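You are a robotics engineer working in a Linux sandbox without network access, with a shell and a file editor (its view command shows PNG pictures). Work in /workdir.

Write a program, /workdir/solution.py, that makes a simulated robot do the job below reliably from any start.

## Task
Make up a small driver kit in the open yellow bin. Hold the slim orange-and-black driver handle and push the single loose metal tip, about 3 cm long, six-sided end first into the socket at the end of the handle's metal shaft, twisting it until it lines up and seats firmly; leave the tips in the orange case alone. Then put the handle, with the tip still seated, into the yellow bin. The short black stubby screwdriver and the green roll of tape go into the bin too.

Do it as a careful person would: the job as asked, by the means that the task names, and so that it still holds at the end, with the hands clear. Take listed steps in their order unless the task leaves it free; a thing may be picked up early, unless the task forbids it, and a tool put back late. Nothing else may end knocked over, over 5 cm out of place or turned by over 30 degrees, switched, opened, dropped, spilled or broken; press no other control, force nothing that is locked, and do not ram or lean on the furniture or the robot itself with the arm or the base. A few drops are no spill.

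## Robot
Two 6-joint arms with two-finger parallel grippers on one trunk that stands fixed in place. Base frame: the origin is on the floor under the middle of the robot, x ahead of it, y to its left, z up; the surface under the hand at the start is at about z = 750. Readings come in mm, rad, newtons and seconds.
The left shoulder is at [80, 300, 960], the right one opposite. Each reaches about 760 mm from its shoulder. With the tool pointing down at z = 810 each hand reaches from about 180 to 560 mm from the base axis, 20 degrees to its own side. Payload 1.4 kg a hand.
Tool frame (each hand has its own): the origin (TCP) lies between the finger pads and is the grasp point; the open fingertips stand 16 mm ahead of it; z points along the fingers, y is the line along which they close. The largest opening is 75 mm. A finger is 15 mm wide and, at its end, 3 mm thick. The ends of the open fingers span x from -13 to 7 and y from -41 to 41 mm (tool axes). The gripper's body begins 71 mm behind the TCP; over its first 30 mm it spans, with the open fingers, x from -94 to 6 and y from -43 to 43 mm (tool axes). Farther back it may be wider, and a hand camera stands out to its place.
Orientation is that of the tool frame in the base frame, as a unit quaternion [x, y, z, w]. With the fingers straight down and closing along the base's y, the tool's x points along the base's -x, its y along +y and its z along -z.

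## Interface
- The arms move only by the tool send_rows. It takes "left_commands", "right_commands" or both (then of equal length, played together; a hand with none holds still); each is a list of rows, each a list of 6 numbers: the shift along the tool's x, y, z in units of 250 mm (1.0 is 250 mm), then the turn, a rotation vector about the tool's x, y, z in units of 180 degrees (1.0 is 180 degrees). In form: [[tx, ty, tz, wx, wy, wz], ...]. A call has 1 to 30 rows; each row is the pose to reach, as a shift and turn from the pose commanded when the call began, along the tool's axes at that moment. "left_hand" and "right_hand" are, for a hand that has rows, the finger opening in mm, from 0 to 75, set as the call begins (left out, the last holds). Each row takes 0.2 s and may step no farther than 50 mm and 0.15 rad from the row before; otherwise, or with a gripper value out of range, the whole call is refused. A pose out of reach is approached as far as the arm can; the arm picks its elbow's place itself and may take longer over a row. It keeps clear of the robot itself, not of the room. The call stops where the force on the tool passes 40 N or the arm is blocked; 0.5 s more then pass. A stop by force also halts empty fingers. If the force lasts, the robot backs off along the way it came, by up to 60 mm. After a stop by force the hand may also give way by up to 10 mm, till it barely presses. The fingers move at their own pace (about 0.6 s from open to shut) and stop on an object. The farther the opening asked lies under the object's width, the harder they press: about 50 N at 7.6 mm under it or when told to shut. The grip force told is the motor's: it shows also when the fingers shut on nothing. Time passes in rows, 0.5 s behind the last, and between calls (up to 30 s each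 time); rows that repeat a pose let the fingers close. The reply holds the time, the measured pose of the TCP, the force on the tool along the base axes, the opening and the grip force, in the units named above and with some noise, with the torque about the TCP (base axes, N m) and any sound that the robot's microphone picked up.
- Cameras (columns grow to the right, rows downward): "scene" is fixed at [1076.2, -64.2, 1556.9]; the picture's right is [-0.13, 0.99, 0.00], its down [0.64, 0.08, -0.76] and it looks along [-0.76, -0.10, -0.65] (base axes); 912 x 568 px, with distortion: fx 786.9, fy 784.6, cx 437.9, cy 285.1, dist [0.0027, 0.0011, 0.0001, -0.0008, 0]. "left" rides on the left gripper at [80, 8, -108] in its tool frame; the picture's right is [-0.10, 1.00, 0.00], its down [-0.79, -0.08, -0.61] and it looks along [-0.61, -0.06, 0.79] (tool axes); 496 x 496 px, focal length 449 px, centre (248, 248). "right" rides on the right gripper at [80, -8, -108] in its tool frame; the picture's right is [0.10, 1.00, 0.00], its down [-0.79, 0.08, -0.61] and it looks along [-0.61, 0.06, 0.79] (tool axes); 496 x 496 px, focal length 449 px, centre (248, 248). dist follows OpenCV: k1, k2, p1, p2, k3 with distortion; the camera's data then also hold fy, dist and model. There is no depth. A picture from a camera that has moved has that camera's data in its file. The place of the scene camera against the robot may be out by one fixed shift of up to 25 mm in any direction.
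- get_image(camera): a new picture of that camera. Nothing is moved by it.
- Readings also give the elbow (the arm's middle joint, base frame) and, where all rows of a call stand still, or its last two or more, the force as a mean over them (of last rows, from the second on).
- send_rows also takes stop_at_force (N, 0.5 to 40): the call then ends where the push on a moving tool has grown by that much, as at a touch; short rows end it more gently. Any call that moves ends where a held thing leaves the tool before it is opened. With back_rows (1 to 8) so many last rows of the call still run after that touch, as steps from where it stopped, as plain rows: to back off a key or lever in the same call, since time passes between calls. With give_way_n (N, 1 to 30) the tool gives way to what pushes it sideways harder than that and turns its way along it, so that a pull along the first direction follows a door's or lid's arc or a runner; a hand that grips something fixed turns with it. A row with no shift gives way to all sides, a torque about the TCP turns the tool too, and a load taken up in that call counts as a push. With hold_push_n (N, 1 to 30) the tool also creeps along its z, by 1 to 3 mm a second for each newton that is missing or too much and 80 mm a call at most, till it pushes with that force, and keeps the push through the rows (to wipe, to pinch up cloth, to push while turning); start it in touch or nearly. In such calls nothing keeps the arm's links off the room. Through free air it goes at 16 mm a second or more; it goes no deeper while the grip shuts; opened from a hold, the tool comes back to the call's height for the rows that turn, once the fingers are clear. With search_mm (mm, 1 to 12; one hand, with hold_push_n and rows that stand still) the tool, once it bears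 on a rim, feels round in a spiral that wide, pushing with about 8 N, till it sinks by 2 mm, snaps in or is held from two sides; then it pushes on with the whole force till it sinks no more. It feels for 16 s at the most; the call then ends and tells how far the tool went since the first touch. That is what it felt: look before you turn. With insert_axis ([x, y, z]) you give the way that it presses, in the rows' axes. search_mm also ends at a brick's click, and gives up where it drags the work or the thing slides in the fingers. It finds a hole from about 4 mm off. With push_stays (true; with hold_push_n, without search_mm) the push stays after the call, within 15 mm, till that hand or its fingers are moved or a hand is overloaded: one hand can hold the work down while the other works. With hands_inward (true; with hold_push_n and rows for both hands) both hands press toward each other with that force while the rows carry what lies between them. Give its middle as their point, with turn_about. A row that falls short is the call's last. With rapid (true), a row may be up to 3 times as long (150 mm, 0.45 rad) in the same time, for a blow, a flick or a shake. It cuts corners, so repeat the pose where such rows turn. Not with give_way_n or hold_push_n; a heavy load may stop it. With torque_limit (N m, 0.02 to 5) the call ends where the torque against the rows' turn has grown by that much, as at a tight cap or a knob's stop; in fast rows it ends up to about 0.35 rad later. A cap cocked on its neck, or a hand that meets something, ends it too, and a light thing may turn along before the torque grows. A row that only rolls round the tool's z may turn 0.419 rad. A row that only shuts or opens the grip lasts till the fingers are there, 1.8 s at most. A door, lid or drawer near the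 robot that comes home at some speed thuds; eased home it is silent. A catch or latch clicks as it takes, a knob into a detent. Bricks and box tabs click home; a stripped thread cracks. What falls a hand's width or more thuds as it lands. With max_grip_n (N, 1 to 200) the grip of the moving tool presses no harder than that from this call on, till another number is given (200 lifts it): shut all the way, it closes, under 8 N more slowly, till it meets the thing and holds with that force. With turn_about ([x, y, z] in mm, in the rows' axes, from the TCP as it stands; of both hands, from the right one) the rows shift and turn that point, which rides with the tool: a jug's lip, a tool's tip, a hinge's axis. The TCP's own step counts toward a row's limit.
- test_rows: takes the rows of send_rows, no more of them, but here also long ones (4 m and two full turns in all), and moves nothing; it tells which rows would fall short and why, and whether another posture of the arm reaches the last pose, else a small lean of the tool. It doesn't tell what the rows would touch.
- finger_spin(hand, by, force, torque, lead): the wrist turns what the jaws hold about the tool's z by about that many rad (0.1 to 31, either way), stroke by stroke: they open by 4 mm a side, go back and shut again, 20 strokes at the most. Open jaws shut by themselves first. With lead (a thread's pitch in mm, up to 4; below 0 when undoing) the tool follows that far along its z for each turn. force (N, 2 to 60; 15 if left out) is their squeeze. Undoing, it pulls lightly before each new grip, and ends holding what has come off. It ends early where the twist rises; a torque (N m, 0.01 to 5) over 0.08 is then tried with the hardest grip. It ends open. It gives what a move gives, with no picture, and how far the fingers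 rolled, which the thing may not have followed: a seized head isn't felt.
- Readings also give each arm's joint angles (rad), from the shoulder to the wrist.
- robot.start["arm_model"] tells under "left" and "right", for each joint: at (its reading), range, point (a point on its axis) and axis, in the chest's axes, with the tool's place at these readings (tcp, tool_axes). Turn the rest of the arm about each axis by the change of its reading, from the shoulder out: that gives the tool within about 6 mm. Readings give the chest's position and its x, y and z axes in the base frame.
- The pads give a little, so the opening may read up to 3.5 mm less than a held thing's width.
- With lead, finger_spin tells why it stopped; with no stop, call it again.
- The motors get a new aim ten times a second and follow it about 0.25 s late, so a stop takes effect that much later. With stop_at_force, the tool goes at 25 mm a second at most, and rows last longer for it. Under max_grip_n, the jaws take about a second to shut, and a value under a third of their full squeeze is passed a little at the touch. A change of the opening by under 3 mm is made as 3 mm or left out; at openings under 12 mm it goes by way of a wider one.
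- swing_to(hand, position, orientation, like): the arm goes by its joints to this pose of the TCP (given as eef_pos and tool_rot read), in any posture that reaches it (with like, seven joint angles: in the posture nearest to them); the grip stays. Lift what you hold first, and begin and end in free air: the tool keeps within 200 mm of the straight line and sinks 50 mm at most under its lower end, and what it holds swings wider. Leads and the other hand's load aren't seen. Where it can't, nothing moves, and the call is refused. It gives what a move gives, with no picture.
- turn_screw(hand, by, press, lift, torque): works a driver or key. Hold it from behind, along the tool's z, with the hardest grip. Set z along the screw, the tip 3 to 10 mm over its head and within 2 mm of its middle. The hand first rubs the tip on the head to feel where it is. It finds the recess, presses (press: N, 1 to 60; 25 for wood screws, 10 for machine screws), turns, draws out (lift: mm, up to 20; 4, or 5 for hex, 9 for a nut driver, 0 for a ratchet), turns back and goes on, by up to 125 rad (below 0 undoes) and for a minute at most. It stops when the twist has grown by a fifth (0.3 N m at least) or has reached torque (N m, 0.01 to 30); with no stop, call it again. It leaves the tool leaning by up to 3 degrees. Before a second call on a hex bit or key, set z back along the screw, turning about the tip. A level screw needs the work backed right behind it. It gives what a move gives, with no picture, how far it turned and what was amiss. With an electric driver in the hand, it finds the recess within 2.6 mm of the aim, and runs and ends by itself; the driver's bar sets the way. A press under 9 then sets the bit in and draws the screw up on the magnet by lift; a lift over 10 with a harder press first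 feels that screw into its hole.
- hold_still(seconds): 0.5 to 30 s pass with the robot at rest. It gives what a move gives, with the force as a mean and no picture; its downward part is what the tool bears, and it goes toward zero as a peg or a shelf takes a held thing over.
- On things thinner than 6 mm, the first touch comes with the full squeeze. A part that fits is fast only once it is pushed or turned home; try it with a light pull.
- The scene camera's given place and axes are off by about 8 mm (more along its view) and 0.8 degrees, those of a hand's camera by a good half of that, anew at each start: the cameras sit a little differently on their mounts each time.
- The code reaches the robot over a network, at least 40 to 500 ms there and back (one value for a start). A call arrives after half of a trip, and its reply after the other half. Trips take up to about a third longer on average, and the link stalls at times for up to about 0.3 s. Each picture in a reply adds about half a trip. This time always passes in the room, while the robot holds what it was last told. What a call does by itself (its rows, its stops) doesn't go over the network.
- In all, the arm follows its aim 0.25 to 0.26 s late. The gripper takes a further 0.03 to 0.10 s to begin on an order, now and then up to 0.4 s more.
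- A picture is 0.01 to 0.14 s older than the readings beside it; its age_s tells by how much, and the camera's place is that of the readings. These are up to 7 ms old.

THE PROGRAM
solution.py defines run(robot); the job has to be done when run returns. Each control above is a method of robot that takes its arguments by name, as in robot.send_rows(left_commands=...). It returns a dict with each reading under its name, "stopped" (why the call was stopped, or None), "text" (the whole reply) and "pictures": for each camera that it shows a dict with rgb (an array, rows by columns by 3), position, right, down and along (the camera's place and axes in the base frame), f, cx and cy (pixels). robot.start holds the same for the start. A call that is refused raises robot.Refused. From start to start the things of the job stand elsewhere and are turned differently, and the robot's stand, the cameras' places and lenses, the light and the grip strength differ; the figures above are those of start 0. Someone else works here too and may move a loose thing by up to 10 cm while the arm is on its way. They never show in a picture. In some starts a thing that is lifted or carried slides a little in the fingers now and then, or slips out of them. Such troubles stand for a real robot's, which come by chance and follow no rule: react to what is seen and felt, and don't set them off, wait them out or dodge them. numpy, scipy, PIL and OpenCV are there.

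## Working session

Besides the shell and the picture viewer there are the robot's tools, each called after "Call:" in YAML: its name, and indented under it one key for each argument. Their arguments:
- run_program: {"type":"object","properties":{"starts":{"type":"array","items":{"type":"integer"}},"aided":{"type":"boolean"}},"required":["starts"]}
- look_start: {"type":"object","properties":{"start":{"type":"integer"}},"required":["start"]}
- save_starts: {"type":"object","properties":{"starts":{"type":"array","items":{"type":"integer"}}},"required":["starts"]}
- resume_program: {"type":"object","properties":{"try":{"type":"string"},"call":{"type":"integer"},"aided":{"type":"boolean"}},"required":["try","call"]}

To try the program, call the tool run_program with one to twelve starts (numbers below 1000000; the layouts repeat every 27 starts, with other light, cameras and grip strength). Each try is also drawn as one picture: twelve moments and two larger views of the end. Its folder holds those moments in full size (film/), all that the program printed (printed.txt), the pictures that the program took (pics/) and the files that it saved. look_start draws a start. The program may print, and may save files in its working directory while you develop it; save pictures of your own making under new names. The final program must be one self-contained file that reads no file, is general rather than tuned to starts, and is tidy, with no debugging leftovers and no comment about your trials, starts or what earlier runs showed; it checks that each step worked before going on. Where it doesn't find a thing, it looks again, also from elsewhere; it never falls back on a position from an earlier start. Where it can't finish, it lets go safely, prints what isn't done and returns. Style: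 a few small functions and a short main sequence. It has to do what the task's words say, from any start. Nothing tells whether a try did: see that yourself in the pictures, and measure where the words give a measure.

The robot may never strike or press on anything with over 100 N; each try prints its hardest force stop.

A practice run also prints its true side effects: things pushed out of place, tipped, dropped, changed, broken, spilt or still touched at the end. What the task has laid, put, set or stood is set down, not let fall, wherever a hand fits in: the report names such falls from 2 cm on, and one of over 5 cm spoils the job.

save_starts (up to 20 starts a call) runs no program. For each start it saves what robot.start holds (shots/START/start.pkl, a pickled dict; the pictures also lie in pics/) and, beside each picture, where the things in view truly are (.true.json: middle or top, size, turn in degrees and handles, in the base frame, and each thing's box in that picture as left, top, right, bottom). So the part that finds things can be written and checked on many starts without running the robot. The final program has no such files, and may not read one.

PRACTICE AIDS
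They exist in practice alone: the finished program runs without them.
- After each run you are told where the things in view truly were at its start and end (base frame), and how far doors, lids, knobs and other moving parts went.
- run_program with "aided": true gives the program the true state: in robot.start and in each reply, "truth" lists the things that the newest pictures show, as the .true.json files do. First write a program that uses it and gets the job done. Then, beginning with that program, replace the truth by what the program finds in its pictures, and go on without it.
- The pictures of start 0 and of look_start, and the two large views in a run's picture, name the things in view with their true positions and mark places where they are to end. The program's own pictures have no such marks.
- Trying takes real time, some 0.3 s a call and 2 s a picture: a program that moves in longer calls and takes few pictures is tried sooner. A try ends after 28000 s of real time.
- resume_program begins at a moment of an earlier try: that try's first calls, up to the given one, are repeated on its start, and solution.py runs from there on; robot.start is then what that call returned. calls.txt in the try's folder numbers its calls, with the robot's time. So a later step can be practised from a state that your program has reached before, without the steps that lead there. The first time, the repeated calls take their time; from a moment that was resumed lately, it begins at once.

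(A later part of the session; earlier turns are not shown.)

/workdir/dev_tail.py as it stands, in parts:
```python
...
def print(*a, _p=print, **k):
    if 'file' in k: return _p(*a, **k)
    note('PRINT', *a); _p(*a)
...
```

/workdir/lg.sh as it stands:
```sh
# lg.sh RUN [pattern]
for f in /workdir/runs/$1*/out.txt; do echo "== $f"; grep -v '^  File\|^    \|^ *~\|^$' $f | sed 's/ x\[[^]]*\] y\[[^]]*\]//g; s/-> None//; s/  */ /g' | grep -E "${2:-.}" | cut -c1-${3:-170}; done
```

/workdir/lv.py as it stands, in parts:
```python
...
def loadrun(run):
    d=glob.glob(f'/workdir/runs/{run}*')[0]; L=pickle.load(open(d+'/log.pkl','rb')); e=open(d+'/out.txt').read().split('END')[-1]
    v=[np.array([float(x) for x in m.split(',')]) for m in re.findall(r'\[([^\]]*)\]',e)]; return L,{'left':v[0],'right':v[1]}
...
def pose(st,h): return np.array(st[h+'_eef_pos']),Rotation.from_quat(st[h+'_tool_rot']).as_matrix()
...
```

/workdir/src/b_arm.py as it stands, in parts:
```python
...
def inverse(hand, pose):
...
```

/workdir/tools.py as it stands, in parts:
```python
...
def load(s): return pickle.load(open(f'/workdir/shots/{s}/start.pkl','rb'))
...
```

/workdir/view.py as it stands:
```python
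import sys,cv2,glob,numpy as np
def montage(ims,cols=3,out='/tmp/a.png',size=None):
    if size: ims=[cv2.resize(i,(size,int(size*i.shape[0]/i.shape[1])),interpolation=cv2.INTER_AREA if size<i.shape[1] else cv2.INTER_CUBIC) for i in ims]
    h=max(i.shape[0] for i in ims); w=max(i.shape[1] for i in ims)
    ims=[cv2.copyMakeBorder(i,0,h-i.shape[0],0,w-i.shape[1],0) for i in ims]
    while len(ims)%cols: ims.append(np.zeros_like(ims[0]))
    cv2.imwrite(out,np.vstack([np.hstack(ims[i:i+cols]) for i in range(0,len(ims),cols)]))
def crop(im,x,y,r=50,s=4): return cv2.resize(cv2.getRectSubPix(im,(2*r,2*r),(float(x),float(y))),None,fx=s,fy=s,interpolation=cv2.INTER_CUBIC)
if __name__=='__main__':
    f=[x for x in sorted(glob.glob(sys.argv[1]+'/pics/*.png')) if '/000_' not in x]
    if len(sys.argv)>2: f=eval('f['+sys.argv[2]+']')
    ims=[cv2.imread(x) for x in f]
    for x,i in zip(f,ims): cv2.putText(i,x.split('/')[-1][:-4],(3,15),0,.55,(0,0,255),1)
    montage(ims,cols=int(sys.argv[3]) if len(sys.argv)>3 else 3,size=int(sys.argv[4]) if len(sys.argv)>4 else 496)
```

View /tmp/a.png

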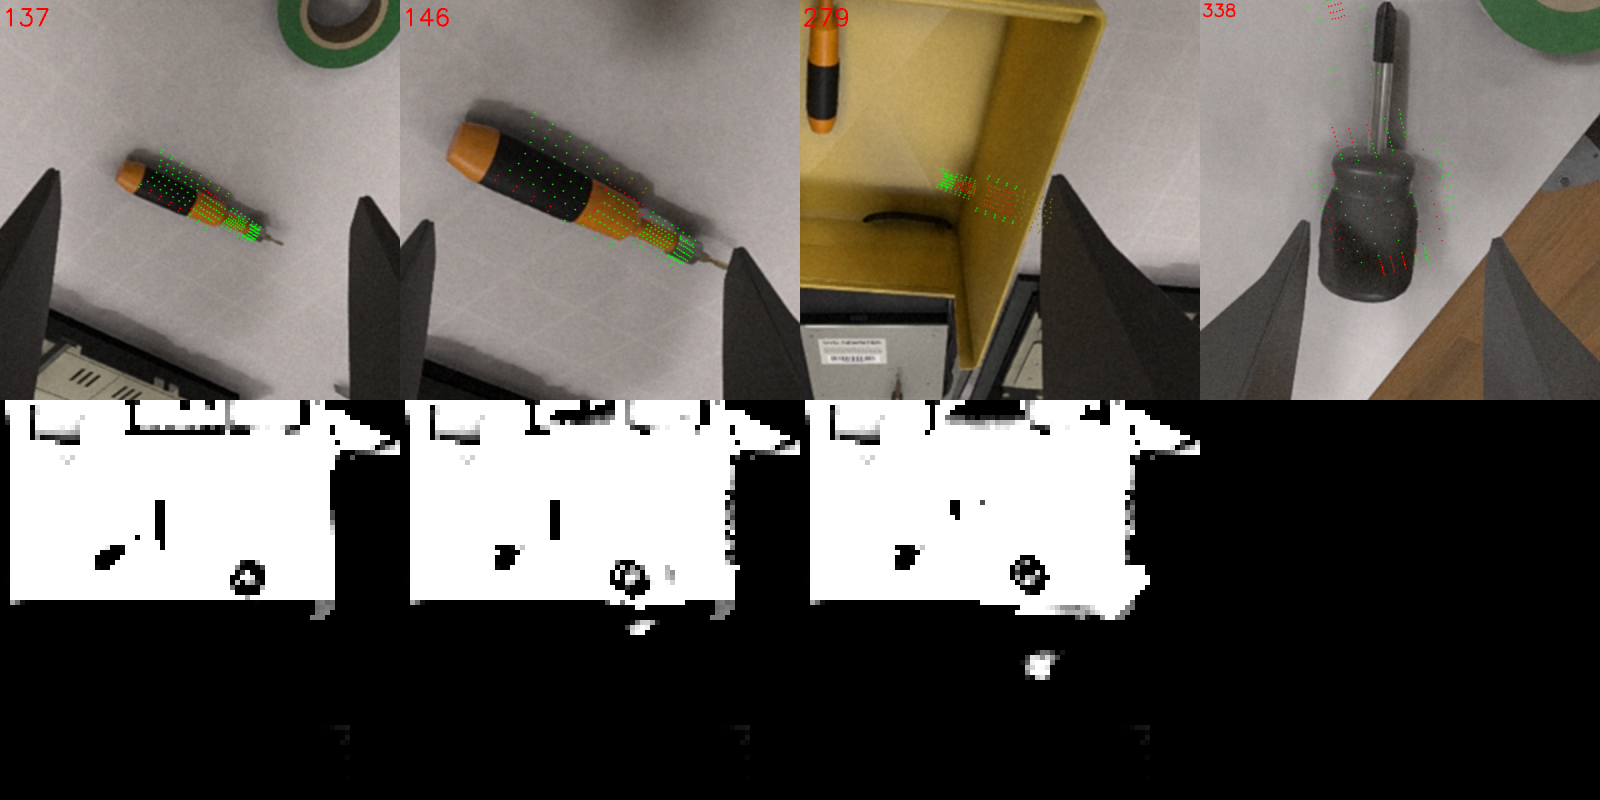

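```bash
cd /workdir; sh lg.sh 033_start29 'PRINT|measure|HEARD|STOP|pick|look |press|place |meet' 140 | grep -v choose | head -64
```

```text
== /workdir/runs/033_start29/out.txt
[23] pick left handle[468.8 203.2] 176 s0.96 G(0,-20,7,0,0)
[43] pick right tip[429.6 -3.2] 89 s0.96 G(0,0,-4.7,0,20)
 [52] STOP None ["row 1 (row 1: the arm can't take that pose from this posture; short by 0.0 mm and 0.052 rad)"]
[52] PRINT Setback: a move was cut short: out of reach.
[64] pick right tip[425. -6.2] 104 s0.97 G(0,0,-4.7,0,0)
[85] measure socket [38.2 -0. -6.8] [0.2 0. 0.9] tip [16.2 0.3 14. ] [30. 0.3 0.9]
[93] meet [391.1 40.4 831.5]
[95] measure socket [38.2 -0. -6.8] [-2.6 0.2 0.9] tip [16.4 0.3 14. ] [30. 0.5 1.3]
[101] place (-15, 0, -1) (0, 10, 0) 3 off [-14. 5.9 -0.3] [] gap 2.8
[103] look 16 -> 13.14 shift [-7.3 7.2 8.2] bend [1.9 2.3 5. ] off [-3.4 13.1 4. ]
[109] place (-6, 0, -1) (0, 10, 0) 1.50 off [-5.3 6. -2. ] [] gap 2.8
[111] look 8 -> 0.74 shift [-7.2 7. 8.9] bend [1.9 2.1 5. ] off [-5.6 6.5 -1.5]
[117] place (-1.50, 0, -1) (0, 10, 0) 0.60 off [-0.9 6.6 -1.6] [] gap 2.8
[118] press (0.50, 0, -1) (0, 10, 0) (0, 0, 0) 3 off [ 0.3 6.4 -2. ] [] gap 2.8
[119] press (0, 0, -1) (0, 10, 0) (1.50, 0, 0) 5 off [10.8 6. -3.4] [] gap 2.8
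[120] press (0.30, 0, 0) (0, 10, 0) (1.50, 0, 1.20) off [11.5 6. -2.4] [] gap 2.8
[121] press (0.50, 0, 0) (0, 0, 0) (1.50, 0, 0.50) 10 off [12. 5.9 1. ] [] gap 2.8
[122] press (-25, 0, 0) [0. 0. 0.] (0, 0, 0) off [-21.4 7.2 0.9] [] gap 2.8
[124] measure socket [38.2 -0. -6.8] [-2.6 0.2 0.9] tip [16.2 0.2 14. ] [30. 0.2 0.5]
[130] place (-15, 0, -1) (0, 10, 0) 3 off [-14.1 5.4 -1.4] [] gap 2.8
[132] look 16 -> 0.85 shift [-7.2 6.9 9.7] bend [2.5 3. 5.4] off [-14.1 6.3 -0.6]
[138] place (-6, 0, -1) (0, 10, 0) 1.50 off [-5.5 8.2 -1.3] [] gap 2.8
[140] look 8 -> 0.63 shift [-7.4 7.3 9.3] bend [2.4 2.8 5.3] off [-5.1 7.8 -1.7]
[146] place (-1.50, 0, -1) (0, 10, 0) 0.60 off [-0.6 6.2 -1.4] [] gap 2.8
[147] press (0.50, 0, -1) (0, 10, 0) (0, 0, 0) 3 off [ 0.8 6.3 -1.2] [] gap 2.8
[148] press (0, 0, -1) (0, 10, 0) (1.50, 0, 0) 5 off [10.9 6.1 -2.9] [] gap 2.8
[149] press (0.30, 0, 0) (0, 10, 0) (1.50, 0, 1.20) off [11.4 6.3 -2.3] [] gap 2.8
[150] press (0.50, 0, 0) (0, 0, 0) (1.50, 0, 0.50) 10 off [12.4 6.7 -0.6] [] gap 2.8
[151] press (-25, 0, 0) [0. 0. 0.] (0, 0, 0) off [-19.3 6.9 -1.2] [] gap 2.8
[153] measure socket [38.1 -0. -6.8] [-2.6 0.2 0.9] tip [16.4 0.2 14. ] [30. 0.2 0.6]
[159] place (-15, 0, -1) (0, 10, 0) 3 off [-15.1 6.7 -0.7] [] gap 2.8
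[161] look 16 -> 0.76 shift [-7.4 6.6 9.7] bend [2.7 3.3 5.4] off [-15.4 6.9 0.1]
[167] place (-6, 0, -1) (0, 10, 0) 1.50 off [-6.2 8.2 -0.7] [] gap 2.8
[169] look 8 -> 0.76 shift [-7.5 7. 9. ] bend [2.3 2.7 5.4] off [-6. 7.6 -1.3]
[175] place (-1.50, 0, -1) (0, 10, 0) 0.60 off [-1.2 5.7 -2.1] [] gap 2.8
[176] press (0.50, 0, -1) (0, 10, 0) (0, 0, 0) 3 off [ 1.1 6.3 -1.9] [] gap 2.8
[177] press (0, 0, -1) (0, 10, 0) (1.50, 0, 0) 5 off [10.6 6.1 -4.4] [] gap 2.8
[178] press (0.30, 0, 0) (0, 10, 0) (1.50, 0, 1.20) off [11.5 5.8 -2.9] [] gap 2.8
[179] press (0.50, 0, 0) (0, 0, 0) (1.50, 0, 0.50) 10 off [12.2 5.5 1.6] [] gap 2.8
[180] press (-25, 0, 0) [0. 0. 0.] (0, 0, 0) off [-22. 6.4 0.1] [] gap 2.8
[182] measure socket [38.1 -0. -6.8] [1.9 0.2 0.9] tip [16.4 0.2 14. ] [30. 0.2 0.5]
[188] place (-15, 0, -1) (0, 10, 0) 3 off [-14.7 3.3 -1.1] [] gap 2.8
[190] look 16 -> 0.94 shift [-7.7 6.6 9.9] bend [2.9 3.5 5.8] off [-14.7 4. -0.1]
[196] place (-6, 0, -1) (0, 10, 0) 1.50 off [-5.8 5.3 -1.5] [] gap 2.8
[198] look 8 -> 0.40 shift [-7.6 7. 9.7] bend [2.7 3.2 5.5] off [-5.7 5.3 -2. ]
[204] place (-1.50, 0, -1) (0, 10, 0) 0.60 off [-0.1 4.1 -1.5] [] gap 2.8
[205] press (0.50, 0, -1) (0, 10, 0) (0, 0, 0) 3 off [ 0.7 4.2 -1.5] [] gap 2.8
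[206] press (0, 0, -1) (0, 10, 0) (1.50, 0, 0) 5 off [ 1.7 3.6 -2.5] [] gap 2.8
[207] press (0.30, 0, 0) (0, 10, 0) (1.50, 0, 1.20) off [1.8 2.3 1.1] [] gap 2.8
[208] press (0.50, 0, 0) (0, 0, 0) (1.50, 0, 0.50) 10 off [2.6 2. 3.6] [] gap 2.8
[209] press (2.64, 0, 0) (6, 0, 0) (3, 0, 0) off [3.9 2.3 0.8] [] gap 2.8
[210] press (3.86, 0, 0) (-6, 0, 0) (3, 0, 0) off [ 3.5 -0.9 -5.1] [] gap 2.8
[211] press (-25, 0, 0) [-6. 0. 0.] (0, 0, 0) off [-22. -1.3 -5.5] [] gap 2.8
[213] PRINT Setback: the tip did not enter the socket.
[255] pick left handle[387.1 405.2] 118 s0.93 G(0,-20,7,0,0)
[271] pick right tip[ 384.2 -459.4] 60 s0.94 G(0,0,-4.7,0,0)
[282] measure socket [38.6 0.5 -6.9] [59.7 0.7 -0.1] tip [18.4 0.2 14. ] [30. 0.1 0.3]
[287] test right hand would fall short: row 26 (row 26: the arm would meet the robot's body; short by 16.0 mm and 0.0 rad; no clear posture 
[297] meet [393. 191.9 830.1]
[299] measure socket [38.7 0.2 -7. ] [60.9 0.6 -0. ] tip [21.4 0. 14. ] [30. 0.1 0.2]
[305] place (-15, 0, -1) (0, 10, 0) 3 off [-12.9 -7.4 3.1] [] gap 2.8
[307] look 16 -> inf shift [0. 0. 0.] bend [0. 0. 0.] off [-12.9 -7.4 3.1]
[313] place (-9, 0, -1) (0, 10, 0) 3 off [-8.5 -6.7 3. ] [] gap 2.8
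```

```bash
cd /workdir; sh lg.sh 033_start29 . 140 | awk '/\[43\] pick/,/\[53\]/'; sh lg.sh 033_start31 'STOP|pick' 200 | head -4; python - <<'EOF'
from lv import *
np.set_printoptions(precision=3,suppress=True)
L,place=loadrun('033_start29')
for e in L:
    if e[0] in (48,50,51,110,139,306) and e[1]=='right': print(e[0], e[3]['right_joint angles'], inverse('right',pose(e[3],'right')), e[3]['right_eef_pos'], 'L', inverse('left',pose(e[3],'left')))
s=pickle.load(open('shots/2/start.pkl','rb')); print([j['range'] for j in s['arm_model']['right']['joints']] if 'joints' in s['arm_model']['right'] else s['arm_model']['right'])
EOF
```

```text
[43] pick right tip[429.6 -3.2] 89 s0.96 G(0,0,-4.7,0,20)
 [48] sight right tip[429.6 -3.2] 89 s0.96 -> tip[430.6 -8.2] 89 s0.96 
 [49] touch right [430.6 -8.2 765. ] [-1.9 -1.1 3.7]
 [50] sight_tip right tip[430.6 -8.2] 89 s0.96 3.70 -> tip[428.5 -8. ] 89 s0.96 
 [51] set_gap right 0 3.1
 [52] STOP None ["row 1 (row 1: the arm can't take that pose from this posture; short by 0.0 mm and 0.052 rad)"]
 [52] !! set_gap Failed('a move was cut short: out of reach')
[52] PRINT Setback: a move was cut short: out of reach.
[54] in_bin handle -> False 
[54] find tip
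 [59] candidates tip [429.6 -3.2 752. ] 160 -> (tip[428.5 -2.2] 105 s0.87, tip[ 506.2 -146.3] 110 s0.10) 
 [63] candidates tip [428.5 -2.2 752. ] 130 -> (tip[425. -6.2] 104 s0.97, tip[538.9 101.9] 296 s0.20) 
[64] choose_grip tip[425. -6.2] 104 s0.97 right list7 -> G(0,0,-4.7,0,0) 
[64] pick right tip[425. -6.2] 104 s0.97 G(0,0,-4.7,0,0)
 [69] sight right tip[425. -6.2] 104 s0.97 -> tip[424.6 -6.2] 119 s0.50 
 [70] touch right [426.9 -10.3 765. ] [-8.1 -4.2 2.9]
 [71] sight_tip right tip[424.6 -6.2] 119 s0.50 2.90 -> tip[425.4 -8. ] 119 s0.50 
 [72] touch right [427.7 -12.2 767.9] [-8. -3.2 -0.4]
 [73] sight_tip right tip[425.4 -8. ] 119 s0.50 2.50 -> tip[426.2 -8.7] 119 s0.50 
 [74] touch right [428.5 -12.8 767.5] [-8.7 -2.9 -0.4]
 [75] sight_tip right tip[426.2 -8.7] 119 s0.50 2.10 -> tip[426.2 -9. ] 119 s0.50 
 [76] touch right [428.4 -13.1 767.1] [-8.4 -2.9 -0.1]
 [77] sight_tip right tip[426.2 -9. ] 119 s0.50 2.00 -> tip[426.4 -9.1] 119 s0.50 
 [78] touch right [428.7 -13.2 767. ] [-8.4 -2.7 -0.3]
 [79] sight_tip right tip[426.4 -9.1] 119 s0.50 1.70 -> tip[426.5 -9.3] 119 s0.50 
 [80] touch right [428.8 -13.4 766.7] [-8.3 -2.5 -0.1]
 [81] sight_tip right tip[426.5 -9.3] 119 s0.50 1.60 -> tip[426.8 -9.3] 119 s0.50 
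 [82] set_gap right 0 200 2.8
[85] measure socket [38.2 -0. -6.8] [0.2 0. 0.9] tip [16.2 0.3 14. ] [30. 0.3 0.9]
[93] meet [391.1 40.4 831.5]
[95] measure socket [38.2 -0. -6.8] [-2.6 0.2 0.9] tip [16.4 0.3 14. ] [30. 0.5 1.3]
[101] place (-15, 0, -1) (0, 10, 0) 3 off [-14. 5.9 -0.3] [] gap 2.8
[103] look 16 -> 13.14 shift [-7.3 7.2 8.2] bend [1.9 2.3 5. ] off [-3.4 13.1 4. ]
[109] place (-6, 0, -1) (0, 10, 0) 1.50 off [-5.3 6. -2. ] [] gap 2.8
[111] look 8 -> 0.74 shift [-7.2 7. 8.9] bend [1.9 2.1 5. ] off [-5.6 6.5 -1.5]
[117] place (-1.50, 0, -1) (0, 10, 0) 0.60 off [-0.9 6.6 -1.6] [] gap 2.8
[118] press (0.50, 0, -1) (0, 10, 0) (0, 0, 0) 3 off [ 0.3 6.4 -2. ] [] gap 2.8
[119] press (0, 0, -1) (0, 10, 0) (1.50, 0, 0) 5 off [10.8 6. -3.4] [] gap 2.8
[120] press (0.30, 0, 0) (0, 10, 0) (1.50, 0, 1.20) off [11.5 6. -2.4] [] gap 2.8
[121] press (0.50, 0, 0) (0, 0, 0) (1.50, 0, 0.50) 10 off [12. 5.9 1. ] [] gap 2.8
[122] press (-25, 0, 0) [0. 0. 0.] (0, 0, 0) off [-21.4 7.2 0.9] [] gap 2.8
[124] measure socket [38.2 -0. -6.8] [-2.6 0.2 0.9] tip [16.2 0.2 14. ] [30. 0.2 0.5]
[130] place (-15, 0, -1) (0, 10, 0) 3 off [-14.1 5.4 -1.4] [] gap 2.8
[132] look 16 -> 0.85 shift [-7.2 6.9 9.7] bend [2.5 3. 5.4] off [-14.1 6.3 -0.6]
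[138] place (-6, 0, -1) (0, 10, 0) 1.50 off [-5.5 8.2 -1.3] [] gap 2.8
[140] look 8 -> 0.63 shift [-7.4 7.3 9.3] bend [2.4 2.8 5.3] off [-5.1 7.8 -1.7]
[146] place (-1.50, 0, -1) (0, 10, 0) 0.60 off [-0.6 6.2 -1.4] [] gap 2.8
[147] press (0.50, 0, -1) (0, 10, 0) (0, 0, 0) 3 off [ 0.8 6.3 -1.2] [] gap 2.8
[148] press (0, 0, -1) (0, 10, 0) (1.50, 0, 0) 5 off [10.9 6.1 -2.9] [] gap 2.8
[149] press (0.30, 0, 0) (0, 10, 0) (1.50, 0, 1.20) off [11.4 6.3 -2.3] [] gap 2.8
[150] press (0.50, 0, 0) (0, 0, 0) (1.50, 0, 0.50) 10 off [12.4 6.7 -0.6] [] gap 2.8
[151] press (-25, 0, 0) [0. 0. 0.] (0, 0, 0) off [-19.3 6.9 -1.2] [] gap 2.8
[153] measure socket [38.1 -0. -6.8] [-2.6 0.2 0.9] tip [16.4 0.2 14. ] [30. 0.2 0.6]
[159] place (-15, 0, -1) (0, 10, 0) 3 off [-15.1 6.7 -0.7] [] gap 2.8
[161] look 16 -> 0.76 shift [-7.4 6.6 9.7] bend [2.7 3.3 5.4] off [-15.4 6.9 0.1]
[167] place (-6, 0, -1) (0, 10, 0) 1.50 off [-6.2 8.2 -0.7] [] gap 2.8
[169] look 8 -> 0.76 shift [-7.5 7. 9. ] bend [2.3 2.7 5.4] off [-6. 7.6 -1.3]
[175] place (-1.50, 0, -1) (0, 10, 0) 0.60 off [-1.2 5.7 -2.1] [] gap 2.8
[176] press (0.50, 0, -1) (0, 10, 0) (0, 0, 0) 3 off [ 1.1 6.3 -1.9] [] gap 2.8
[177] press (0, 0, -1) (0, 10, 0) (1.50, 0, 0) 5 off [10.6 6.1 -4.4] [] gap 2.8
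[178] press (0.30, 0, 0) (0, 10, 0) (1.50, 0, 1.20) off [11.5 5.8 -2.9] [] gap 2.8
[179] press (0.50, 0, 0) (0, 0, 0) (1.50, 0, 0.50) 10 off [12.2 5.5 1.6] [] gap 2.8
[180] press (-25, 0, 0) [0. 0. 0.] (0, 0, 0) off [-22. 6.4 0.1] [] gap 2.8
[182] measure socket [38.1 -0. -6.8] [1.9 0.2 0.9] tip [16.4 0.2 14. ] [30. 0.2 0.5]
[188] place (-15, 0, -1) (0, 10, 0) 3 off [-14.7 3.3 -1.1] [] gap 2.8
[190] look 16 -> 0.94 shift [-7.7 6.6 9.9] bend [2.9 3.5 5.8] off [-14.7 4. -0.1]
[196] place (-6, 0, -1) (0, 10, 0) 1.50 off [-5.8 5.3 -1.5] [] gap 2.8
[198] look 8 -> 0.40 shift [-7.6 7. 9.7] bend [2.7 3.2 5.5] off [-5.7 5.3 -2. ]
[204] place (-1.50, 0, -1) (0, 10, 0) 0.60 off [-0.1 4.1 -1.5] [] gap 2.8
[205] press (0.50, 0, -1) (0, 10, 0) (0, 0, 0) 3 off [ 0.7 4.2 -1.5] [] gap 2.8
[206] press (0, 0, -1) (0, 10, 0) (1.50, 0, 0) 5 off [ 1.7 3.6 -2.5] [] gap 2.8
[207] press (0.30, 0, 0) (0, 10, 0) (1.50, 0, 1.20) off [1.8 2.3 1.1] [] gap 2.8
[208] press (0.50, 0, 0) (0, 0, 0) (1.50, 0, 0.50) 10 off [2.6 2. 3.6] [] gap 2.8
[209] press (2.64, 0, 0) (6, 0, 0) (3, 0, 0) off [3.9 2.3 0.8] [] gap 2.8
[210] press (3.86, 0, 0) (-6, 0, 0) (3, 0, 0) off [ 3.5 -0.9 -5.1] [] gap 2.8
[211] press (-25, 0, 0) [-6. 0. 0.] (0, 0, 0) off [-22. -1.3 -5.5] [] gap 2.8
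[213] PRINT Setback: the tip did not enter the socket.
[215] lay_down left
 [215] choose_place handle left G(0,-20,7,0,0) None () -> handle[390. 410.] 120 s1.00 
 [215] put left [386.5 416.1 765. ] 25
 [218] touch left [386.5 416.1 765. ] [-1. 0.9 -0.7]
 [219] set_gap left 30 30.4
[222] lay_down right
 [222] choose_place tip right G(0,0,-4.7,0,0) None () -> tip[ 420. -430.] 140 s1.00 
 [233] choose_place tip right G(0,0,-4.7,0,0) None () -> tip[ 390. -460.] 60 s1.00 
 [233] put right [ 387.6 -464.1 765. ] 25
 [237] touch right [ 387.6 -464.1 765. ] [-3.4 -3.1 1.3]
 [238] set_gap right 16 15.8
[246] in_bin handle -> False 
[246] find handle
 [250] candidates handle [385.5 417. 750. ] 160 -> (handle[380.5 402.6] 120 s0.94, handle[265.1 422.6] 50 s0.14) 
 [254] candidates handle [380.5 402.6 759. ] 130 -> (handle[387.1 405.2] 118 s0.93, handle[404.3 365.6] 288 s0.24) 
[255] choose_grip handle[387.1 405.2] 118 s0.93 left (G(0,-20,7,0,0)) -> G(0,-20,7,0,0) 
[255] pick left handle[387.1 405.2] 118 s0.93 G(0,-20,7,0,0)
 [259] sight left handle[387.1 405.2] 118 s0.93 -> handle[390.1 409.2] 121 s0.80 
 [260] touch left [386.5 415.2 765. ] [-1.4 -0.6 -0.7]
 [261] set_gap left 0 200 17.7
[262] find tip
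 [266] candidates tip [ 384.2 -467.2 750. ] 160 -> (tip[ 391.2 -462.8] 61 s0.90, tip[ 288.2 -400.2] 357 s0.08) 
 [270] candidates tip [ 391.2 -462.8 752. ] 130 -> (tip[ 384.2 -459.4] 60 s0.94, tip[ 313.2 -524.8] 28 s0.08) 
[271] choose_grip tip[ 384.2 -459.4] 60 s0.94 right list7 -> G(0,0,-4.7,0,0) 
[271] pick right tip[ 384.2 -459.4] 60 s0.94 G(0,0,-4.7,0,0)
 [276] sight right tip[ 384.2 -459.4] 60 s0.94 -> tip[ 383.6 -462.4] 61 s0.95 
 [277] touch right [ 381.3 -466.5 765. ] [ 1.8 -1.4 1.4]
 [278] sight_tip right tip[ 383.6 -462.4] 61 s0.95 1.40 -> tip[ 382.8 -462.2] 61 s0.95 
 [279] set_gap right 0 200 2.8
[282] measure socket [38.6 0.5 -6.9] [59.7 0.7 -0.1] tip [18.4 0.2 14. ] [30. 0.1 0.3]
[287] test right hand would fall short: row 26 (row 26: the arm would meet the robot's body; short by 16.0 mm and 0.0 rad; no clear posture 
[297] meet [393. 191.9 830.1]
[299] measure socket [38.7 0.2 -7. ] [60.9 0.6 -0. ] tip [21.4 0. 14. ] [30. 0.1 0.2]
[305] place (-15, 0, -1) (0, 10, 0) 3 off [-12.9 -7.4 3.1] [] gap 2.8
[307] look 16 -> inf shift [0. 0. 0.] bend [0. 0. 0.] off [-12.9 -7.4 3.1]
[313] place (-9, 0, -1) (0, 10, 0) 3 off [-8.5 -6.7 3. ] [] gap 2.8
[315] look 16 -> inf shift [0. 0. 0.] bend [0. 0. 0.] off [-8.5 -6.7 3. ]
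[321] place (-3, 0, -1) (0, 10, 0) 3 off [-2.3 -7.2 3.2] [] gap 2.8
[323] look 16 -> inf shift [0. 0. 0.] bend [0. 0. 0.] off [-2.3 -7.2 3.2]
[329] place (-6, 0, -1) (0, 10, 0) 1.50 off [-5. -7.3 3.8] [] gap 2.8
[331] look 8 -> inf shift [0. 0. 0.] bend [0. 0. 0.] off [-5. -7.3 3.8]
[337] place (-6, 0, -1) (0, 10, 0) 1.50 off [-5.3 -6.7 1.9] [] gap 2.8
[339] look 8 -> inf shift [0. 0. 0.] bend [0. 0. 0.] off [-5.3 -6.7 1.9]
[345] place (-6, 0, -1) (0, 10, 0) 1.50 off [-4.8 -4.9 2. ] [] gap 2.8
[347] look 8 -> inf shift [0. 0. 0.] bend [0. 0. 0.] off [-4.8 -4.9 2. ]
[353] place (-6, 0, -1) (0, 10, 0) 1.50 off [-5. -7.5 2.5] [] gap 2.8
[355] look 8 -> inf shift [0. 0. 0.] bend [0. 0. 0.] off [-5. -7.5 2.5]
[357] PRINT Setback: the cameras do not agree where the socket is.
[359] lay_down left
 [359] choose_place handle left G(0,-20,7,0,0) None () -> handle[390. 80.] 60 s1.00 
 [364] put left [393.5 86.1 765. ] 25
 [368] touch left [393.5 86.1 765. ] [ 0.9 -0.5 0.8]
 [369] set_gap left 30 30.4
[373] lay_down right
 [373] choose_place tip right G(0,0,-4.7,0,0) None () -> tip[390. -70.] 240 s1.00 
 [378] choose_place tip right G(0,0,-4.7,0,0) None () -> tip[360. -40.] 220 s1.00 
 [381] put right [363.6 -37. 765. ] 25
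 [385] touch right [363.6 -37. 765. ] [-4.8 -0.4 1.3]
 [386] set_gap right 16 15.8
[394] PRINT Not done: the handle is not in the bin.
[394] in_bin stubby -> False 
[394] find stubby
 [395] candidates stubby [330. 50. 750.] 520 -> (stubby[431.2 292.4] 280 s0.75, stubby[646. 97.] 306 s0.48) 
 [399] candidates stubby [431.2 292.4 767. ] 160 -> (stubby[431.8 301. ] 269 s0.89, stubby[592.8 333.8] 22 s0.24) 
 [403] candidates stubby [431.8 301. 767. ] 130 -> (stubby[437.2 303.4] 272 s0.59) 
[403] choose_grip stubby[431.8 301. ] 269 s0.89 right (G(0,0,0.0,0,0)) 
[404] choose_grip stubby[431.8 301. ] 269 s0.89 left list24 -> G(0,0,0.0,0,0) 
[404] pick left stubby[431.8 301. ] 269 s0.89 G(0,0,0.0,0,0)
 [408] sight left stubby[431.8 301. ] 269 s0.89 -> stubby[436.2 296. ] 277 s0.82 
 [409] touch left [436.2 296. 765. ] [-2.2 1.8 -1.7]
 [410] set_gap left 0 35 34.1
[411] lay_down left right (G(0,0,0.0,0,0))
 [411] choose_place stubby left G(0,0,0.0,0,0) right (G(0,0,0.0,0,0)) -> stubby[360. -40.] 220 s1.00 
 [416] choose_place stubby left G(0,0,0.0,0,0) right (G(0,0,0.0,0,0)) -> stubby[420. -10.] 200 s1.00 
 [419] put left [420. -10. 765.] 25
 [422] touch left [420. -10. 765.] [ 1.2 -0.4 2.3]
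 [423] set_gap left 47 46.8
[424] find stubby
 [431] candidates stubby [421.2 -10.4 750. ] 160 -> (stubby[424.8 5.4] 205 s0.68, stubby[486.2 148.6] 226 s0.43) 
 [435] candidates stubby [424.8 5.4 767. ] 160 -> (stubby[294.4 -15. ] 278 s0.76, stubby[365.2 56.8] 63 s0.62) 
 [439] candidates stubby [294.4 -15. 767. ] 130 -> (stubby[392. -7.2] 209 s0.36, stubby[206.4 7.6] 288 s0.24) 
[440] choose_grip stubby[294.4 -15. ] 278 s0.76 right (G(0,0,0.0,0,0)) -> G(0,0,0.0,0,0) 
[440] pick right stubby[294.4 -15. ] 278 s0.76 G(0,0,0.0,0,0)
 [445] !! sight Failed('the stubby does not lie as it did')
[445] PRINT Setback: the stubby does not lie as it did.
[447] in_bin stubby -> False 
[447] find stubby
 [451] candidates stubby [294.4 -15. 767. ] 160 -> (stubby[ 292. -106.8] 81 s0.80, stubby[363.4 58.2] 63 s0.50) 
 [455] candidates stubby [ 292. -106.8 767. ] 130 -> (stubby[ 207. -104.8] 307 s0.39, stubby[424.4 0.2] 217 s0.32) 
[455] choose_grip stubby[ 292. -106.8] 81 s0.80 right (G(0,0,0.0,0,0)) 
[456] choose_grip stubby[ 292. -106.8] 81 s0.80 right list24 -> G(180,0,0.0,0,0) 
[456] pick right stubby[ 292. -106.8] 81 s0.80 G(180,0,0.0,0,0)
 [460] !! sight Failed('the stubby does not lie as it did')
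[460] PRINT Setback: the stubby does not lie as it did.
[471] in_bin stubby -> False 
[471] find stubby
 [476] candidates stubby [ 292. -106.8 767. ] 160 -> (stubby[424.2 6.6] 202 s0.65, stubby[ 291. -125.4] 77 s0.49) 
 [480] candidates stubby [424.2 6.6 767. ] 160 -> (stubby[294.8 -15. ] 281 s0.78, stubby[365.8 57.2] 63 s0.63) 
 [484] candidates stubby [294.8 -15. 767. ] 130 -> (stubby[395.8 -5.8] 208 s0.43, stubby[226.4 9. ] 265 s0.27) 
[485] choose_grip stubby[294.8 -15. ] 281 s0.78 right (G(0,0,0.0,0,0)) -> G(0,0,0.0,0,0) 
[485] pick right stubby[294.8 -15. ] 281 s0.78 G(0,0,0.0,0,0)
 [490] !! sight Failed('the stubby does not lie as it did')
[490] PRINT Setback: the stubby does not lie as it did.
[501] PRINT Not done: the stubby is not in the bin.
[501] in_bin tape -> False 
[501] find tape
 [502] candidates tape [330. 50. 750.] 520 -> (tape[458. 107.] 0 s1.00) 
 [506] candidates tape [458. 107. 759.5] 160 -> (tape[465.4 123.6] 0 s0.93) 
 [510] candidates tape [465.4 123.6 759.5] 130 -> (tape[472.4 123.6] 0 s0.92) 
[510] choose_grip tape[472.4 123.6] 0 s0.92 right list24 
[511] choose_grip tape[472.4 123.6] 0 s0.92 left list72 -> G(60,0,0.0,24,0) 
[511] pick left tape[472.4 123.6] 0 s0.92 G(60,0,0.0,24,0)
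 [516] sight left tape[472.4 123.6] 0 s0.92 -> tape[474.4 119.6] 0 s0.83 
 [517] touch left [453.6 131.6 765. ] [-0.4 -0.3 3. ]
 [518] set_gap left 0 25 17.4
[519] lay_down left right list24
 [519] choose_place tape left G(60,0,0.0,24,0) right list24 -> tape[330. -40.] 0 s1.00 
 [527] choose_place tape left G(60,0,0.0,24,0) right list24 -> tape[330. 20.] 0 s1.00 
 [530] put left [309.2 32. 765. ] 25
 [534] touch left [309.2 32. 765. ] [ 1.2 -1.1 4.9]
 [535] set_gap left 28.70 28.5
[536] find tape
 [540] candidates tape [310.4 30.9 750. ] 160 -> (tape[317.8 30.1] 0 s0.94) 
 [544] candidates tape [317.8 30.1 759.5] 130 -> (tape[322.8 25.3] 0 s0.98) 
[548] choose_grip tape[322.8 25.3] 0 s0.98 right list24 -> G(150,-20,4.0,-24,0) 
[548] pick right tape[322.8 25.3] 0 s0.98 G(150,-20,4.0,-24,0)
 [552] HEARD thud, thud
 [553] !! sight Failed('the tape does not lie as it did')
[553] PRINT Setback: the tape does not lie as it did.
[555] in_bin tape -> False 
[555] find tape
 [563] candidates tape [322.8 25.3 759.5] 160 -> () 
 [567] candidates tape [322.8 25.3 759.5] 160 -> () 
 [572] candidates tape [322.8 25.3 759.5] 160 -> () 
 [573] candidates tape [330. 50. 750.] 520 -> () 
 [577] candidates tape [330. 50. 750.] 520 -> () 
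 [585] candidates tape [330. 50. 750.] 520 -> () 
 [593] candidates tape [330. 50. 750.] 520 -> () 
 [601] candidates tape [330. 50. 750.] 520 -> () 
 [605] candidates tape [330. 50. 750.] 520 -> () 
 [609] candidates tape [330. 50. 750.] 520 -> () 
 [613] candidates tape [330. 50. 750.] 520 -> () 
 [617] candidates tape [330. 50. 750.] 520 -> () 
 [621] candidates tape [330. 50. 750.] 520 -> () 
 [625] candidates tape [330. 50. 750.] 520 -> () 
 [629] candidates tape [330. 50. 750.] 520 -> () 
 [633] candidates tape [330. 50. 750.] 520 -> () 
 [637] candidates tape [330. 50. 750.] 520 -> () 
 [641] candidates tape [330. 50. 750.] 520 -> () 
 [645] candidates tape [330. 50. 750.] 520 -> () 
 [649] candidates tape [330. 50. 750.] 520 -> () 
 [649] !! find Failed('the tape was not found')
[649] PRINT Setback: the tape was not found.
[659] in_bin tape -> False 
[659] find tape
 [664] candidates tape [322.8 25.3 759.5] 160 -> () 
 [668] candidates tape [322.8 25.3 759.5] 160 -> () 
 [673] candidates tape [322.8 25.3 759.5] 160 -> () 
 [674] candidates tape [330. 50. 750.] 520 -> () 
 [678] candidates tape [330. 50. 750.] 520 -> () 
 [686] candidates tape [330. 50. 750.] 520 -> () 
 [694] candidates tape [330. 50. 750.] 520 -> () 
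 [702] candidates tape [330. 50. 750.] 520 -> () 
 [706] candidates tape [330. 50. 750.] 520 -> () 
 [710] candidates tape [330. 50. 750.] 520 -> () 
 [714] candidates tape [330. 50. 750.] 520 -> () 
 [718] candidates tape [330. 50. 750.] 520 -> () 
 [722] candidates tape [330. 50. 750.] 520 -> () 
 [726] candidates tape [330. 50. 750.] 520 -> () 
 [730] candidates tape [330. 50. 750.] 520 -> () 
 [734] candidates tape [330. 50. 750.] 520 -> () 
 [738] candidates tape [330. 50. 750.] 520 -> () 
 [742] candidates tape [330. 50. 750.] 520 -> () 
 [746] candidates tape [330. 50. 750.] 520 -> () 
 [750] candidates tape [330. 50. 750.] 520 -> () 
 [750] !! find Failed('the tape was not found')
[750] PRINT Setback: the tape was not found.
[760] PRINT Not done: the tape is not in the bin.
[760] PRINT Not done: the tip is not seated in the handle.
[768] END {'left': array([ 82.3, 11.5, -103.1]), 'right': array([ 79.5, -11.1, -105.5])} 62
== /workdir/runs/033_start31/out.txt
[24] pick left handle[371. -12.4] 178 s0.98 G(0,-20,7,0,0)
[44] pick right tip[ 329. -209.4] 91 s0.85 G(0,0,-4.7,0,0)
[82] STOP None ["row 1 (row 1: the arm would meet the robot's body; short by 6.0 mm and 0.07 rad)"]
48 [0.579, 0.89, 0.0, 1.307, 0.941, 1.573, 1.829] [0.579 0.891 1.309 0.939 0.003 1.829] [430.9, -7.2, 790.1] L [ 0.036  0.622  1.567  0.59  -0.013 -0.01 ]
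50 [0.576, 0.934, 0.0, 1.319, 0.902, 1.571, 1.813] [ 0.577  0.936  1.315  0.906 -0.     1.814] [428.7, -9.3, 768.7] L [ 0.037  0.623  1.565  0.591 -0.013 -0.009]
110 [1.016, 0.506, 0.0, 1.859, 0.326, 1.717, -1.419] [ 1.015  0.505  1.859  0.324  0.147 -1.42 ] [358.9, 53.4, 846.8] L [-0.471  0.748  1.459  0.65   0.576  0.065]
139 [1.002, 0.497, 0.0, 1.859, 0.339, 1.684, -1.405] [ 1.002  0.497  1.859  0.338  0.112 -1.405] [357.8, 51.3, 846.7] L [-0.473  0.75   1.459  0.651  0.578  0.06 ]
306 [1.114, 0.777, 0.0, 1.937, -0.682, 1.578, -1.573] [ 1.112  0.777  1.938 -0.682  0.007 -1.573] [355.3, 196.5, 843.2] L [0.08  0.739 1.76  0.573 1.068 0.122]
{'at': [-0.00471, 0.13806, 0.0, 2.06438, 0.93305, 1.56294, -0.00367], 'range': [[-2.58309, 3.01942], [-1.53589, 2.05949], [0.0, 0.0], [0.03491, 3.05433], [-1.53589, 1.53589], [0.03491, 3.10669], [-2.05949, 2.05949]], 'point': [[60.0, -300.0, -40.9], [80.0, -300.1, 0.0], [80.0, -300.1, 0.0], [116.3, -300.2, 261.5], [349.5, -301.3, 165.3], [389.4, -301.5, 91.5], [350.2, -301.1, 56.0]], 'axis': [[0.0, 0.0, 1.0], [0.0047, 1.0, 0.0], [0.0, 0.0, 0.0], [0.0047, 1.0, 0.0], [0.0047, 1.0, 0.0], [-1.0, 0.0047, -0.0062], [0.0063, 0.0078, -1.0]], 'slides': [False, False, False, False, False, False, False], 'tcp': [307.0, -300.0, -75.3], 'tool_axes': [[-1.0, 0.0011, -0.0063], [0.001, 1.0, 0.0078], [0.0063, 0.0078, -1.0]]}
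```

```bash
cd /workdir; cp solution.py /tmp/keep.py; cat > solution.py <<'EOF'
import numpy as np
def run(robot):
    def go(rows):
        r = robot.send_rows(right_commands=rows)
        print(np.round(r['right_eef_pos']), r['stopped'], {k: v for k, v in r.items() if 'reach' in k or 'command' in k}); return r
    line = lambda v, n: [[*(np.array(v) * (k + 1) / n / 250), 0, 0, 0] for k in range(n)]
    go(line([0, 0, -100], 4))
    r = go(line([-300, 0, 0], 8)); print(r['text'][-500:])
    go(line([0, 0, 0], 2))
    go(line([300, 0, 0], 8))
    go(line([0, 0, 0], 2))
EOF
```

```text
(no output)
```

Call:
resume_program:
  try: "033_start30"
  call: 1

```text
start 30: the program ran to its end; ended at 7 s after 5 calls; force stops 0; side effects: none; picture: runs/034_start30/film.png
truly, at the start (base frame, mm): bit handle middle [420.0, 100.0, 759.0], turned -90.0 degrees; parts bin middle [457.0, -328.0, 816.0], turned 91.0 degrees; insulating tape middle [483.0, -12.0, 759.0], turned 19.0 degrees; stubby screwdriver middle [454.0, 191.0, 766.0], turned -33.0 degrees; tweezers leg middle [552.0, 253.0, 754.0], turned to -0.0 degrees (shut 0.0, open 6.0); tweezers middle [558.0, 256.0, 754.0], turned 90.0 degrees; T10 star bit middle [380.0, -115.0, 752.0], turned -90.0 degrees; steel parts dish middle [630.0, 300.0, 759.0], turned 86.0 degrees; small plastic cup middle [600.0, 480.0, 772.0], turned 90.0 degrees; foam swab middle [618.0, 534.0, 753.0], turned 1.0 degrees; soldering iron plug middle [615.0, -470.0, 807.0], turned 90.0 degrees; modem card middle [778.0, 265.0, 754.0], turned 78.0 degrees; laptop speaker middle [783.0, 224.0, 756.0], turned 105.0 degrees; multimeter middle [662.0, 600.0, 770.0], turned 90.0 degrees; soldering iron cord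 middle [731.0, -277.0, 778.0]; bit case lid middle [815.0, 247.0, 753.0], turned to 180.0 degrees (shut 0.0, open 180.0)
truly, at the end (base frame, mm): bit handle middle [420.0, 100.0, 759.0], turned -90.0 degrees; parts bin middle [457.0, -328.0, 816.0], turned 91.0 degrees; insulating tape middle [483.0, -12.0, 759.0], turned 19.0 degrees; stubby screwdriver middle [454.0, 191.0, 766.0], turned -33.0 degrees; tweezers leg middle [552.0, 253.0, 754.0], turned to -0.0 degrees (shut 0.0, open 6.0); tweezers middle [558.0, 256.0, 754.0], turned 90.0 degrees; steel parts dish middle [630.0, 300.0, 759.0], turned 86.0 degrees; small plastic cup middle [600.0, 480.0, 772.0], turned 90.0 degrees; foam swab middle [618.0, 534.0, 753.0], turned 1.0 degrees; T10 star bit middle [380.0, -115.0, 752.0], turned -90.0 degrees; modem card middle [778.0, 265.0, 754.0], turned 78.0 degrees; laptop speaker middle [783.0, 224.0, 756.0], turned 105.0 degrees; multimeter middle [662.0, 600.0, 770.0], turned 90.0 degrees; bit case lid middle [815.0, 247.0, 753.0], turned to 180.0 degrees (shut 0.0, open 180.0); latch block middle [825.0, 279.0, 757.0], turned 110.0 degrees
truly, parts that move: tweezers leg turns from 0 (shut) to 6 (open) degrees: -0 at the start, -0 to -0 on the way, -0 at the end; bit case lid turns from 0 (shut) to 180 (open) degrees: 180 at the start, 180 to 180 on the way, 180 at the end; disc drive tray slides from 0 (shut) to 95 (open) mm: 0 at the start, 0 to 0 on the way, 0 at the end
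[ 304. -299.  979.] None {}
[ 442. -297.  982.] None {'right hand out of reach, approached as far as the arm can': 'row 4 (row 4: joint 4 at its end (1 is at the shoulder); short by 10.0 mm and 0.0 rad)'}
-5.0]
right_moment: [-0.03, -0.07, 0.06]
right_finger_gap: 75.1
right_finger_force: 0.1
right_joint angles: [0.01, 0.637, 0.0, 0.972, 1.527, 1.576, 0.0]
right_elbow: [237.0, -298.1, 1172.0]
right hand out of reach, approached as far as the arm can: row 4 (row 4: joint 4 at its end (1 is at the shoulder); short by 10.0 mm and 0.0 rad)
right joints allow a turn about the tool's z of: [2.094, -2.094]
chest position: [-0.1, -0.1, 960.1]
chest axes: [[1.0, 0.0, 0.0], [0.0, 1.0, 0.0], [0.0, 0.0, 1.0]]
[ 442. -297.  982.] None {}
[ 147. -300.  982.] None {}
[ 146. -300.  982.] None {}
```

```bash
cd /workdir; sed -n '49,53p' runs/033_start29/calls.txt; sh lg.sh 033_start31 'STOP|meet|place |look |press' 130 | grep -v choose | head -8; cat > solution.py <<'EOF'
import numpy as np
def run(robot):
    show = lambda r: print(r['right_eef_pos'], r['right_joint angles'], r['right_finger_gap'], r['right_contact_force'], r['right_moment'], r.get('stopped'), {k: v for k, v in r.items() if 'reach' in k or 'command' in k})
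    show(robot.start)
    print(robot.test_rows(right_commands=[[0] * 6] * 2)['text'][:300])
    show(robot.send_rows(right_commands=[[0] * 6] * 5, right_hand=22, max_grip_n=200))
    show(robot.send_rows(right_commands=[[0] * 6] * 5))
    r = robot.send_rows(right_commands=[[0, 0, -.1, 0, 0, 0]]); show(r)
    p = np.array(r['right_eef_pos']) + [0, 0, 5]
    show(robot.swing_to(hand='right', position=p.tolist(), orientation=r['right_tool_rot'], like=r['right_joint angles']))
EOF
```

```text
49 57.9 s send_rows
50 58.0 s get_image
51 60.0 s send_rows
52 61.5 s send_rows
53 62.2 s send_rows
== /workdir/runs/033_start31/out.txt
[61] test right hand would fall short: row 26 (row 26: the arm would meet the robot's body; short by 23.0 mm and 0.0 rad; no clear
[65] test right hand would fall short: row 24 (row 24: the arm would meet the robot's body; short by 23.0 mm and 0.0 rad; no clear
[67] test right hand would fall short: row 26 (row 26: the arm would meet the robot's body; short by 22.0 mm and 0.0 rad; no clear
[69] test right hand would fall short: row 26 (row 26: the arm would meet the robot's body; short by 23.0 mm and 0.0 rad; no clear
[70] test right hand would fall short: row 27 (row 27: the arm would meet the robot's body; short by 3.0 mm and 0.0 rad; no clear 
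[79] meet [329.9 40.1 831.3]
[82] STOP None ["row 1 (row 1: the arm would meet the robot's body; short by 6.0 mm and 0.07 rad)"]
```

Call:
resume_program:
  try: "033_start29"
  call: 51

```text
start 29: the program ran to its end; ended at 65 s after 5 calls; force stops 0; side effects: bit handle is still touched; picture: runs/035_start29/film.png
truly, at the start (base frame, mm): bit handle middle [470.0, 200.0, 759.0], turned -90.0 degrees; parts bin middle [507.0, -228.0, 816.0], turned 91.0 degrees; insulating tape middle [472.0, 119.0, 759.0], turned -102.0 degrees; stubby screwdriver middle [446.0, 276.0, 766.0], turned -81.0 degrees; tweezers leg middle [602.0, 353.0, 754.0], turned to -0.0 degrees (shut 0.0, open 6.0); tweezers middle [608.0, 356.0, 754.0], turned 90.0 degrees; steel parts dish middle [680.0, 400.0, 759.0], turned 86.0 degrees; T10 star bit middle [430.0, -15.0, 752.0], turned -90.0 degrees
truly, at the end (base frame, mm): bit handle middle [527.0, 320.0, 838.0], turned -85.0 degrees; parts bin middle [507.0, -228.0, 816.0], turned 91.0 degrees; insulating tape middle [472.0, 119.0, 759.0], turned -102.0 degrees; stubby screwdriver middle [446.0, 276.0, 766.0], turned -81.0 degrees; T10 star bit middle [433.0, -14.0, 752.0], turned -7.0 degrees; tweezers leg middle [602.0, 353.0, 754.0], turned to -0.0 degrees (shut 0.0, open 6.0); tweezers middle [608.0, 356.0, 754.0], turned 90.0 degrees; steel parts dish middle [680.0, 400.0, 759.0], turned 86.0 degrees; laptop bottom shell middle [781.0, 83.0, 775.0], turned 90.0 degrees; laptop display middle [796.0, 69.0, 758.0], turned 90.0 degrees; soldering iron cord middle [781.0, -177.0, 778.0]
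truly, parts that move: tweezers leg turns from 0 (shut) to 6 (open) degrees: -0 at the start, -0 to -0 on the way, -0 at the end
[433.7, -7.1, 768.5] [0.572, 0.932, 0.0, 1.325, 0.873, 1.566, 1.812] 3.1 [1.7, 0.8, 6.8] [-0.08, 0.03, -0.04] None {}
every row is in reach
[433.3, -6.8, 770.2] [0.572, 0.93, 0.0, 1.323, 0.878, 1.562, 1.81] 22.0 [3.1, 2.1, 0.9] [-0.05, -0.04, -0.05] None {'right hand out of reach, approached as far as the arm can': "row 1 (row 1: the arm can't take that pose from this posture; short by 0.0 mm and 0.052 rad)"}
[433.3, -6.8, 770.2] [0.572, 0.93, 0.0, 1.323, 0.878, 1.562, 1.81] 22.0 [3.3, 1.5, 0.5] [-0.05, 0.04, 0.04] None {}
[425.3, -12.7, 770.4] [0.571, 0.88, 0.0, 1.421, 0.817, 1.56, 1.81] 22.3 [6.6, 5.2, -2.4] [-0.12, 0.01, 0.02] None {}
[424.0, -12.5, 770.5] [0.572, 0.88, 0.0, 1.421, 0.82, 1.56, 1.81] 22.0 [1.8, 0.5, -2.0] [0.03, -0.06, 0.03] None {}
```

```bash
cd /workdir; cat > solution.py <<'EOF'
import numpy as np
from scipy.spatial.transform import Rotation
def run(robot):
    show = lambda r: print(r['t'], r['right_eef_pos'], r['right_joint angles'], r['right_finger_gap'], r['right_contact_force'], r.get('stopped'), [v for k, v in r.items() if 'reach' in k or 'command' in k])
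    show(robot.send_rows(right_commands=[[0] * 6] * 2))
    show(robot.send_rows(right_commands=[[0] * 6] * 2, max_grip_n=200))
    show(robot.send_rows(right_commands=[[0] * 6] * 5, right_hand=22))
    for k in range(3): show(robot.send_rows(right_commands=[[0, 0, -.1, 0, 0, 0]] * 2))
EOF
```

```text
(no output)
```

Call:
resume_program:
  try: "033_start29"
  call: 51

```text
start 29: the program ran to its end; ended at 66 s after 6 calls; force stops 0; side effects: bit handle is still touched; picture: runs/036_start29/film.png
truly, at the start (base frame, mm): bit handle middle [470.0, 200.0, 759.0], turned -90.0 degrees; parts bin middle [507.0, -228.0, 816.0], turned 91.0 degrees; insulating tape middle [472.0, 119.0, 759.0], turned -102.0 degrees; stubby screwdriver middle [446.0, 276.0, 766.0], turned -81.0 degrees; tweezers leg middle [602.0, 353.0, 754.0], turned to -0.0 degrees (shut 0.0, open 6.0); tweezers middle [608.0, 356.0, 754.0], turned 90.0 degrees; steel parts dish middle [680.0, 400.0, 759.0], turned 86.0 degrees; T10 star bit middle [430.0, -15.0, 752.0], turned -90.0 degrees
truly, at the end (base frame, mm): bit handle middle [527.0, 320.0, 838.0], turned -85.0 degrees; parts bin middle [507.0, -228.0, 816.0], turned 91.0 degrees; insulating tape middle [472.0, 119.0, 759.0], turned -102.0 degrees; stubby screwdriver middle [446.0, 276.0, 766.0], turned -81.0 degrees; T10 star bit middle [428.0, -15.0, 752.0], turned -163.0 degrees; tweezers leg middle [602.0, 353.0, 754.0], turned to -0.0 degrees (shut 0.0, open 6.0); tweezers middle [608.0, 356.0, 754.0], turned 90.0 degrees; steel parts dish middle [680.0, 400.0, 759.0], turned 86.0 degrees; laptop speaker middle [833.0, 324.0, 756.0], turned 105.0 degrees; laptop bottom shell middle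 [781.0, 83.0, 775.0], turned 90.0 degrees; bit case lid middle [865.0, 347.0, 753.0], turned to 180.0 degrees (shut 0.0, open 180.0); laptop display middle [796.0, 69.0, 758.0], turned 90.0 degrees; soldering iron cord middle [781.0, -177.0, 778.0]; radio card middle [897.0, 338.0, 754.0], turned 98.0 degrees; palm rest middle [802.0, -211.0, 756.0], turned 90.0 degrees
truly, parts that move: tweezers leg turns from 0 (shut) to 6 (open) degrees: -0 at the start, -0 to -0 on the way, -0 at the end; bit case lid turns from 0 (shut) to 180 (open) degrees: 180 at the start, 180 to 180 on the way, 180 at the end
61.0 [433.7, -7.1, 768.5] [0.572, 0.932, 0.0, 1.325, 0.873, 1.564, 1.812] 3.1 [0.8, 0.8, 6.4] None []
62.0 [433.7, -7.1, 768.5] [0.572, 0.932, 0.0, 1.325, 0.873, 1.564, 1.812] 3.1 [0.8, -0.4, 6.3] None []
63.4 [430.5, -8.0, 770.2] [0.572, 0.929, 0.0, 1.328, 0.885, 1.559, 1.808] 22.0 [-0.3, 0.1, 1.0] None ["row 1 (row 1: the arm can't take that pose from this posture; short by 0.0 mm and 0.052 rad)"]
64.4 [423.8, -13.7, 770.5] [0.571, 0.883, 0.0, 1.412, 0.833, 1.559, 1.808] 22.0 [3.4, 3.4, -2.0] None []
65.4 [416.9, -18.1, 790.3] [0.569, 0.836, 0.0, 1.412, 0.902, 1.559, 1.808] 22.0 [-1.8, -1.2, -1.9] None []
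66.4 [418.8, -17.2, 816.3] [0.569, 0.796, 0.0, 1.374, 0.976, 1.559, 1.808] 22.0 [0.0, -0.2, -1.3] None []
```

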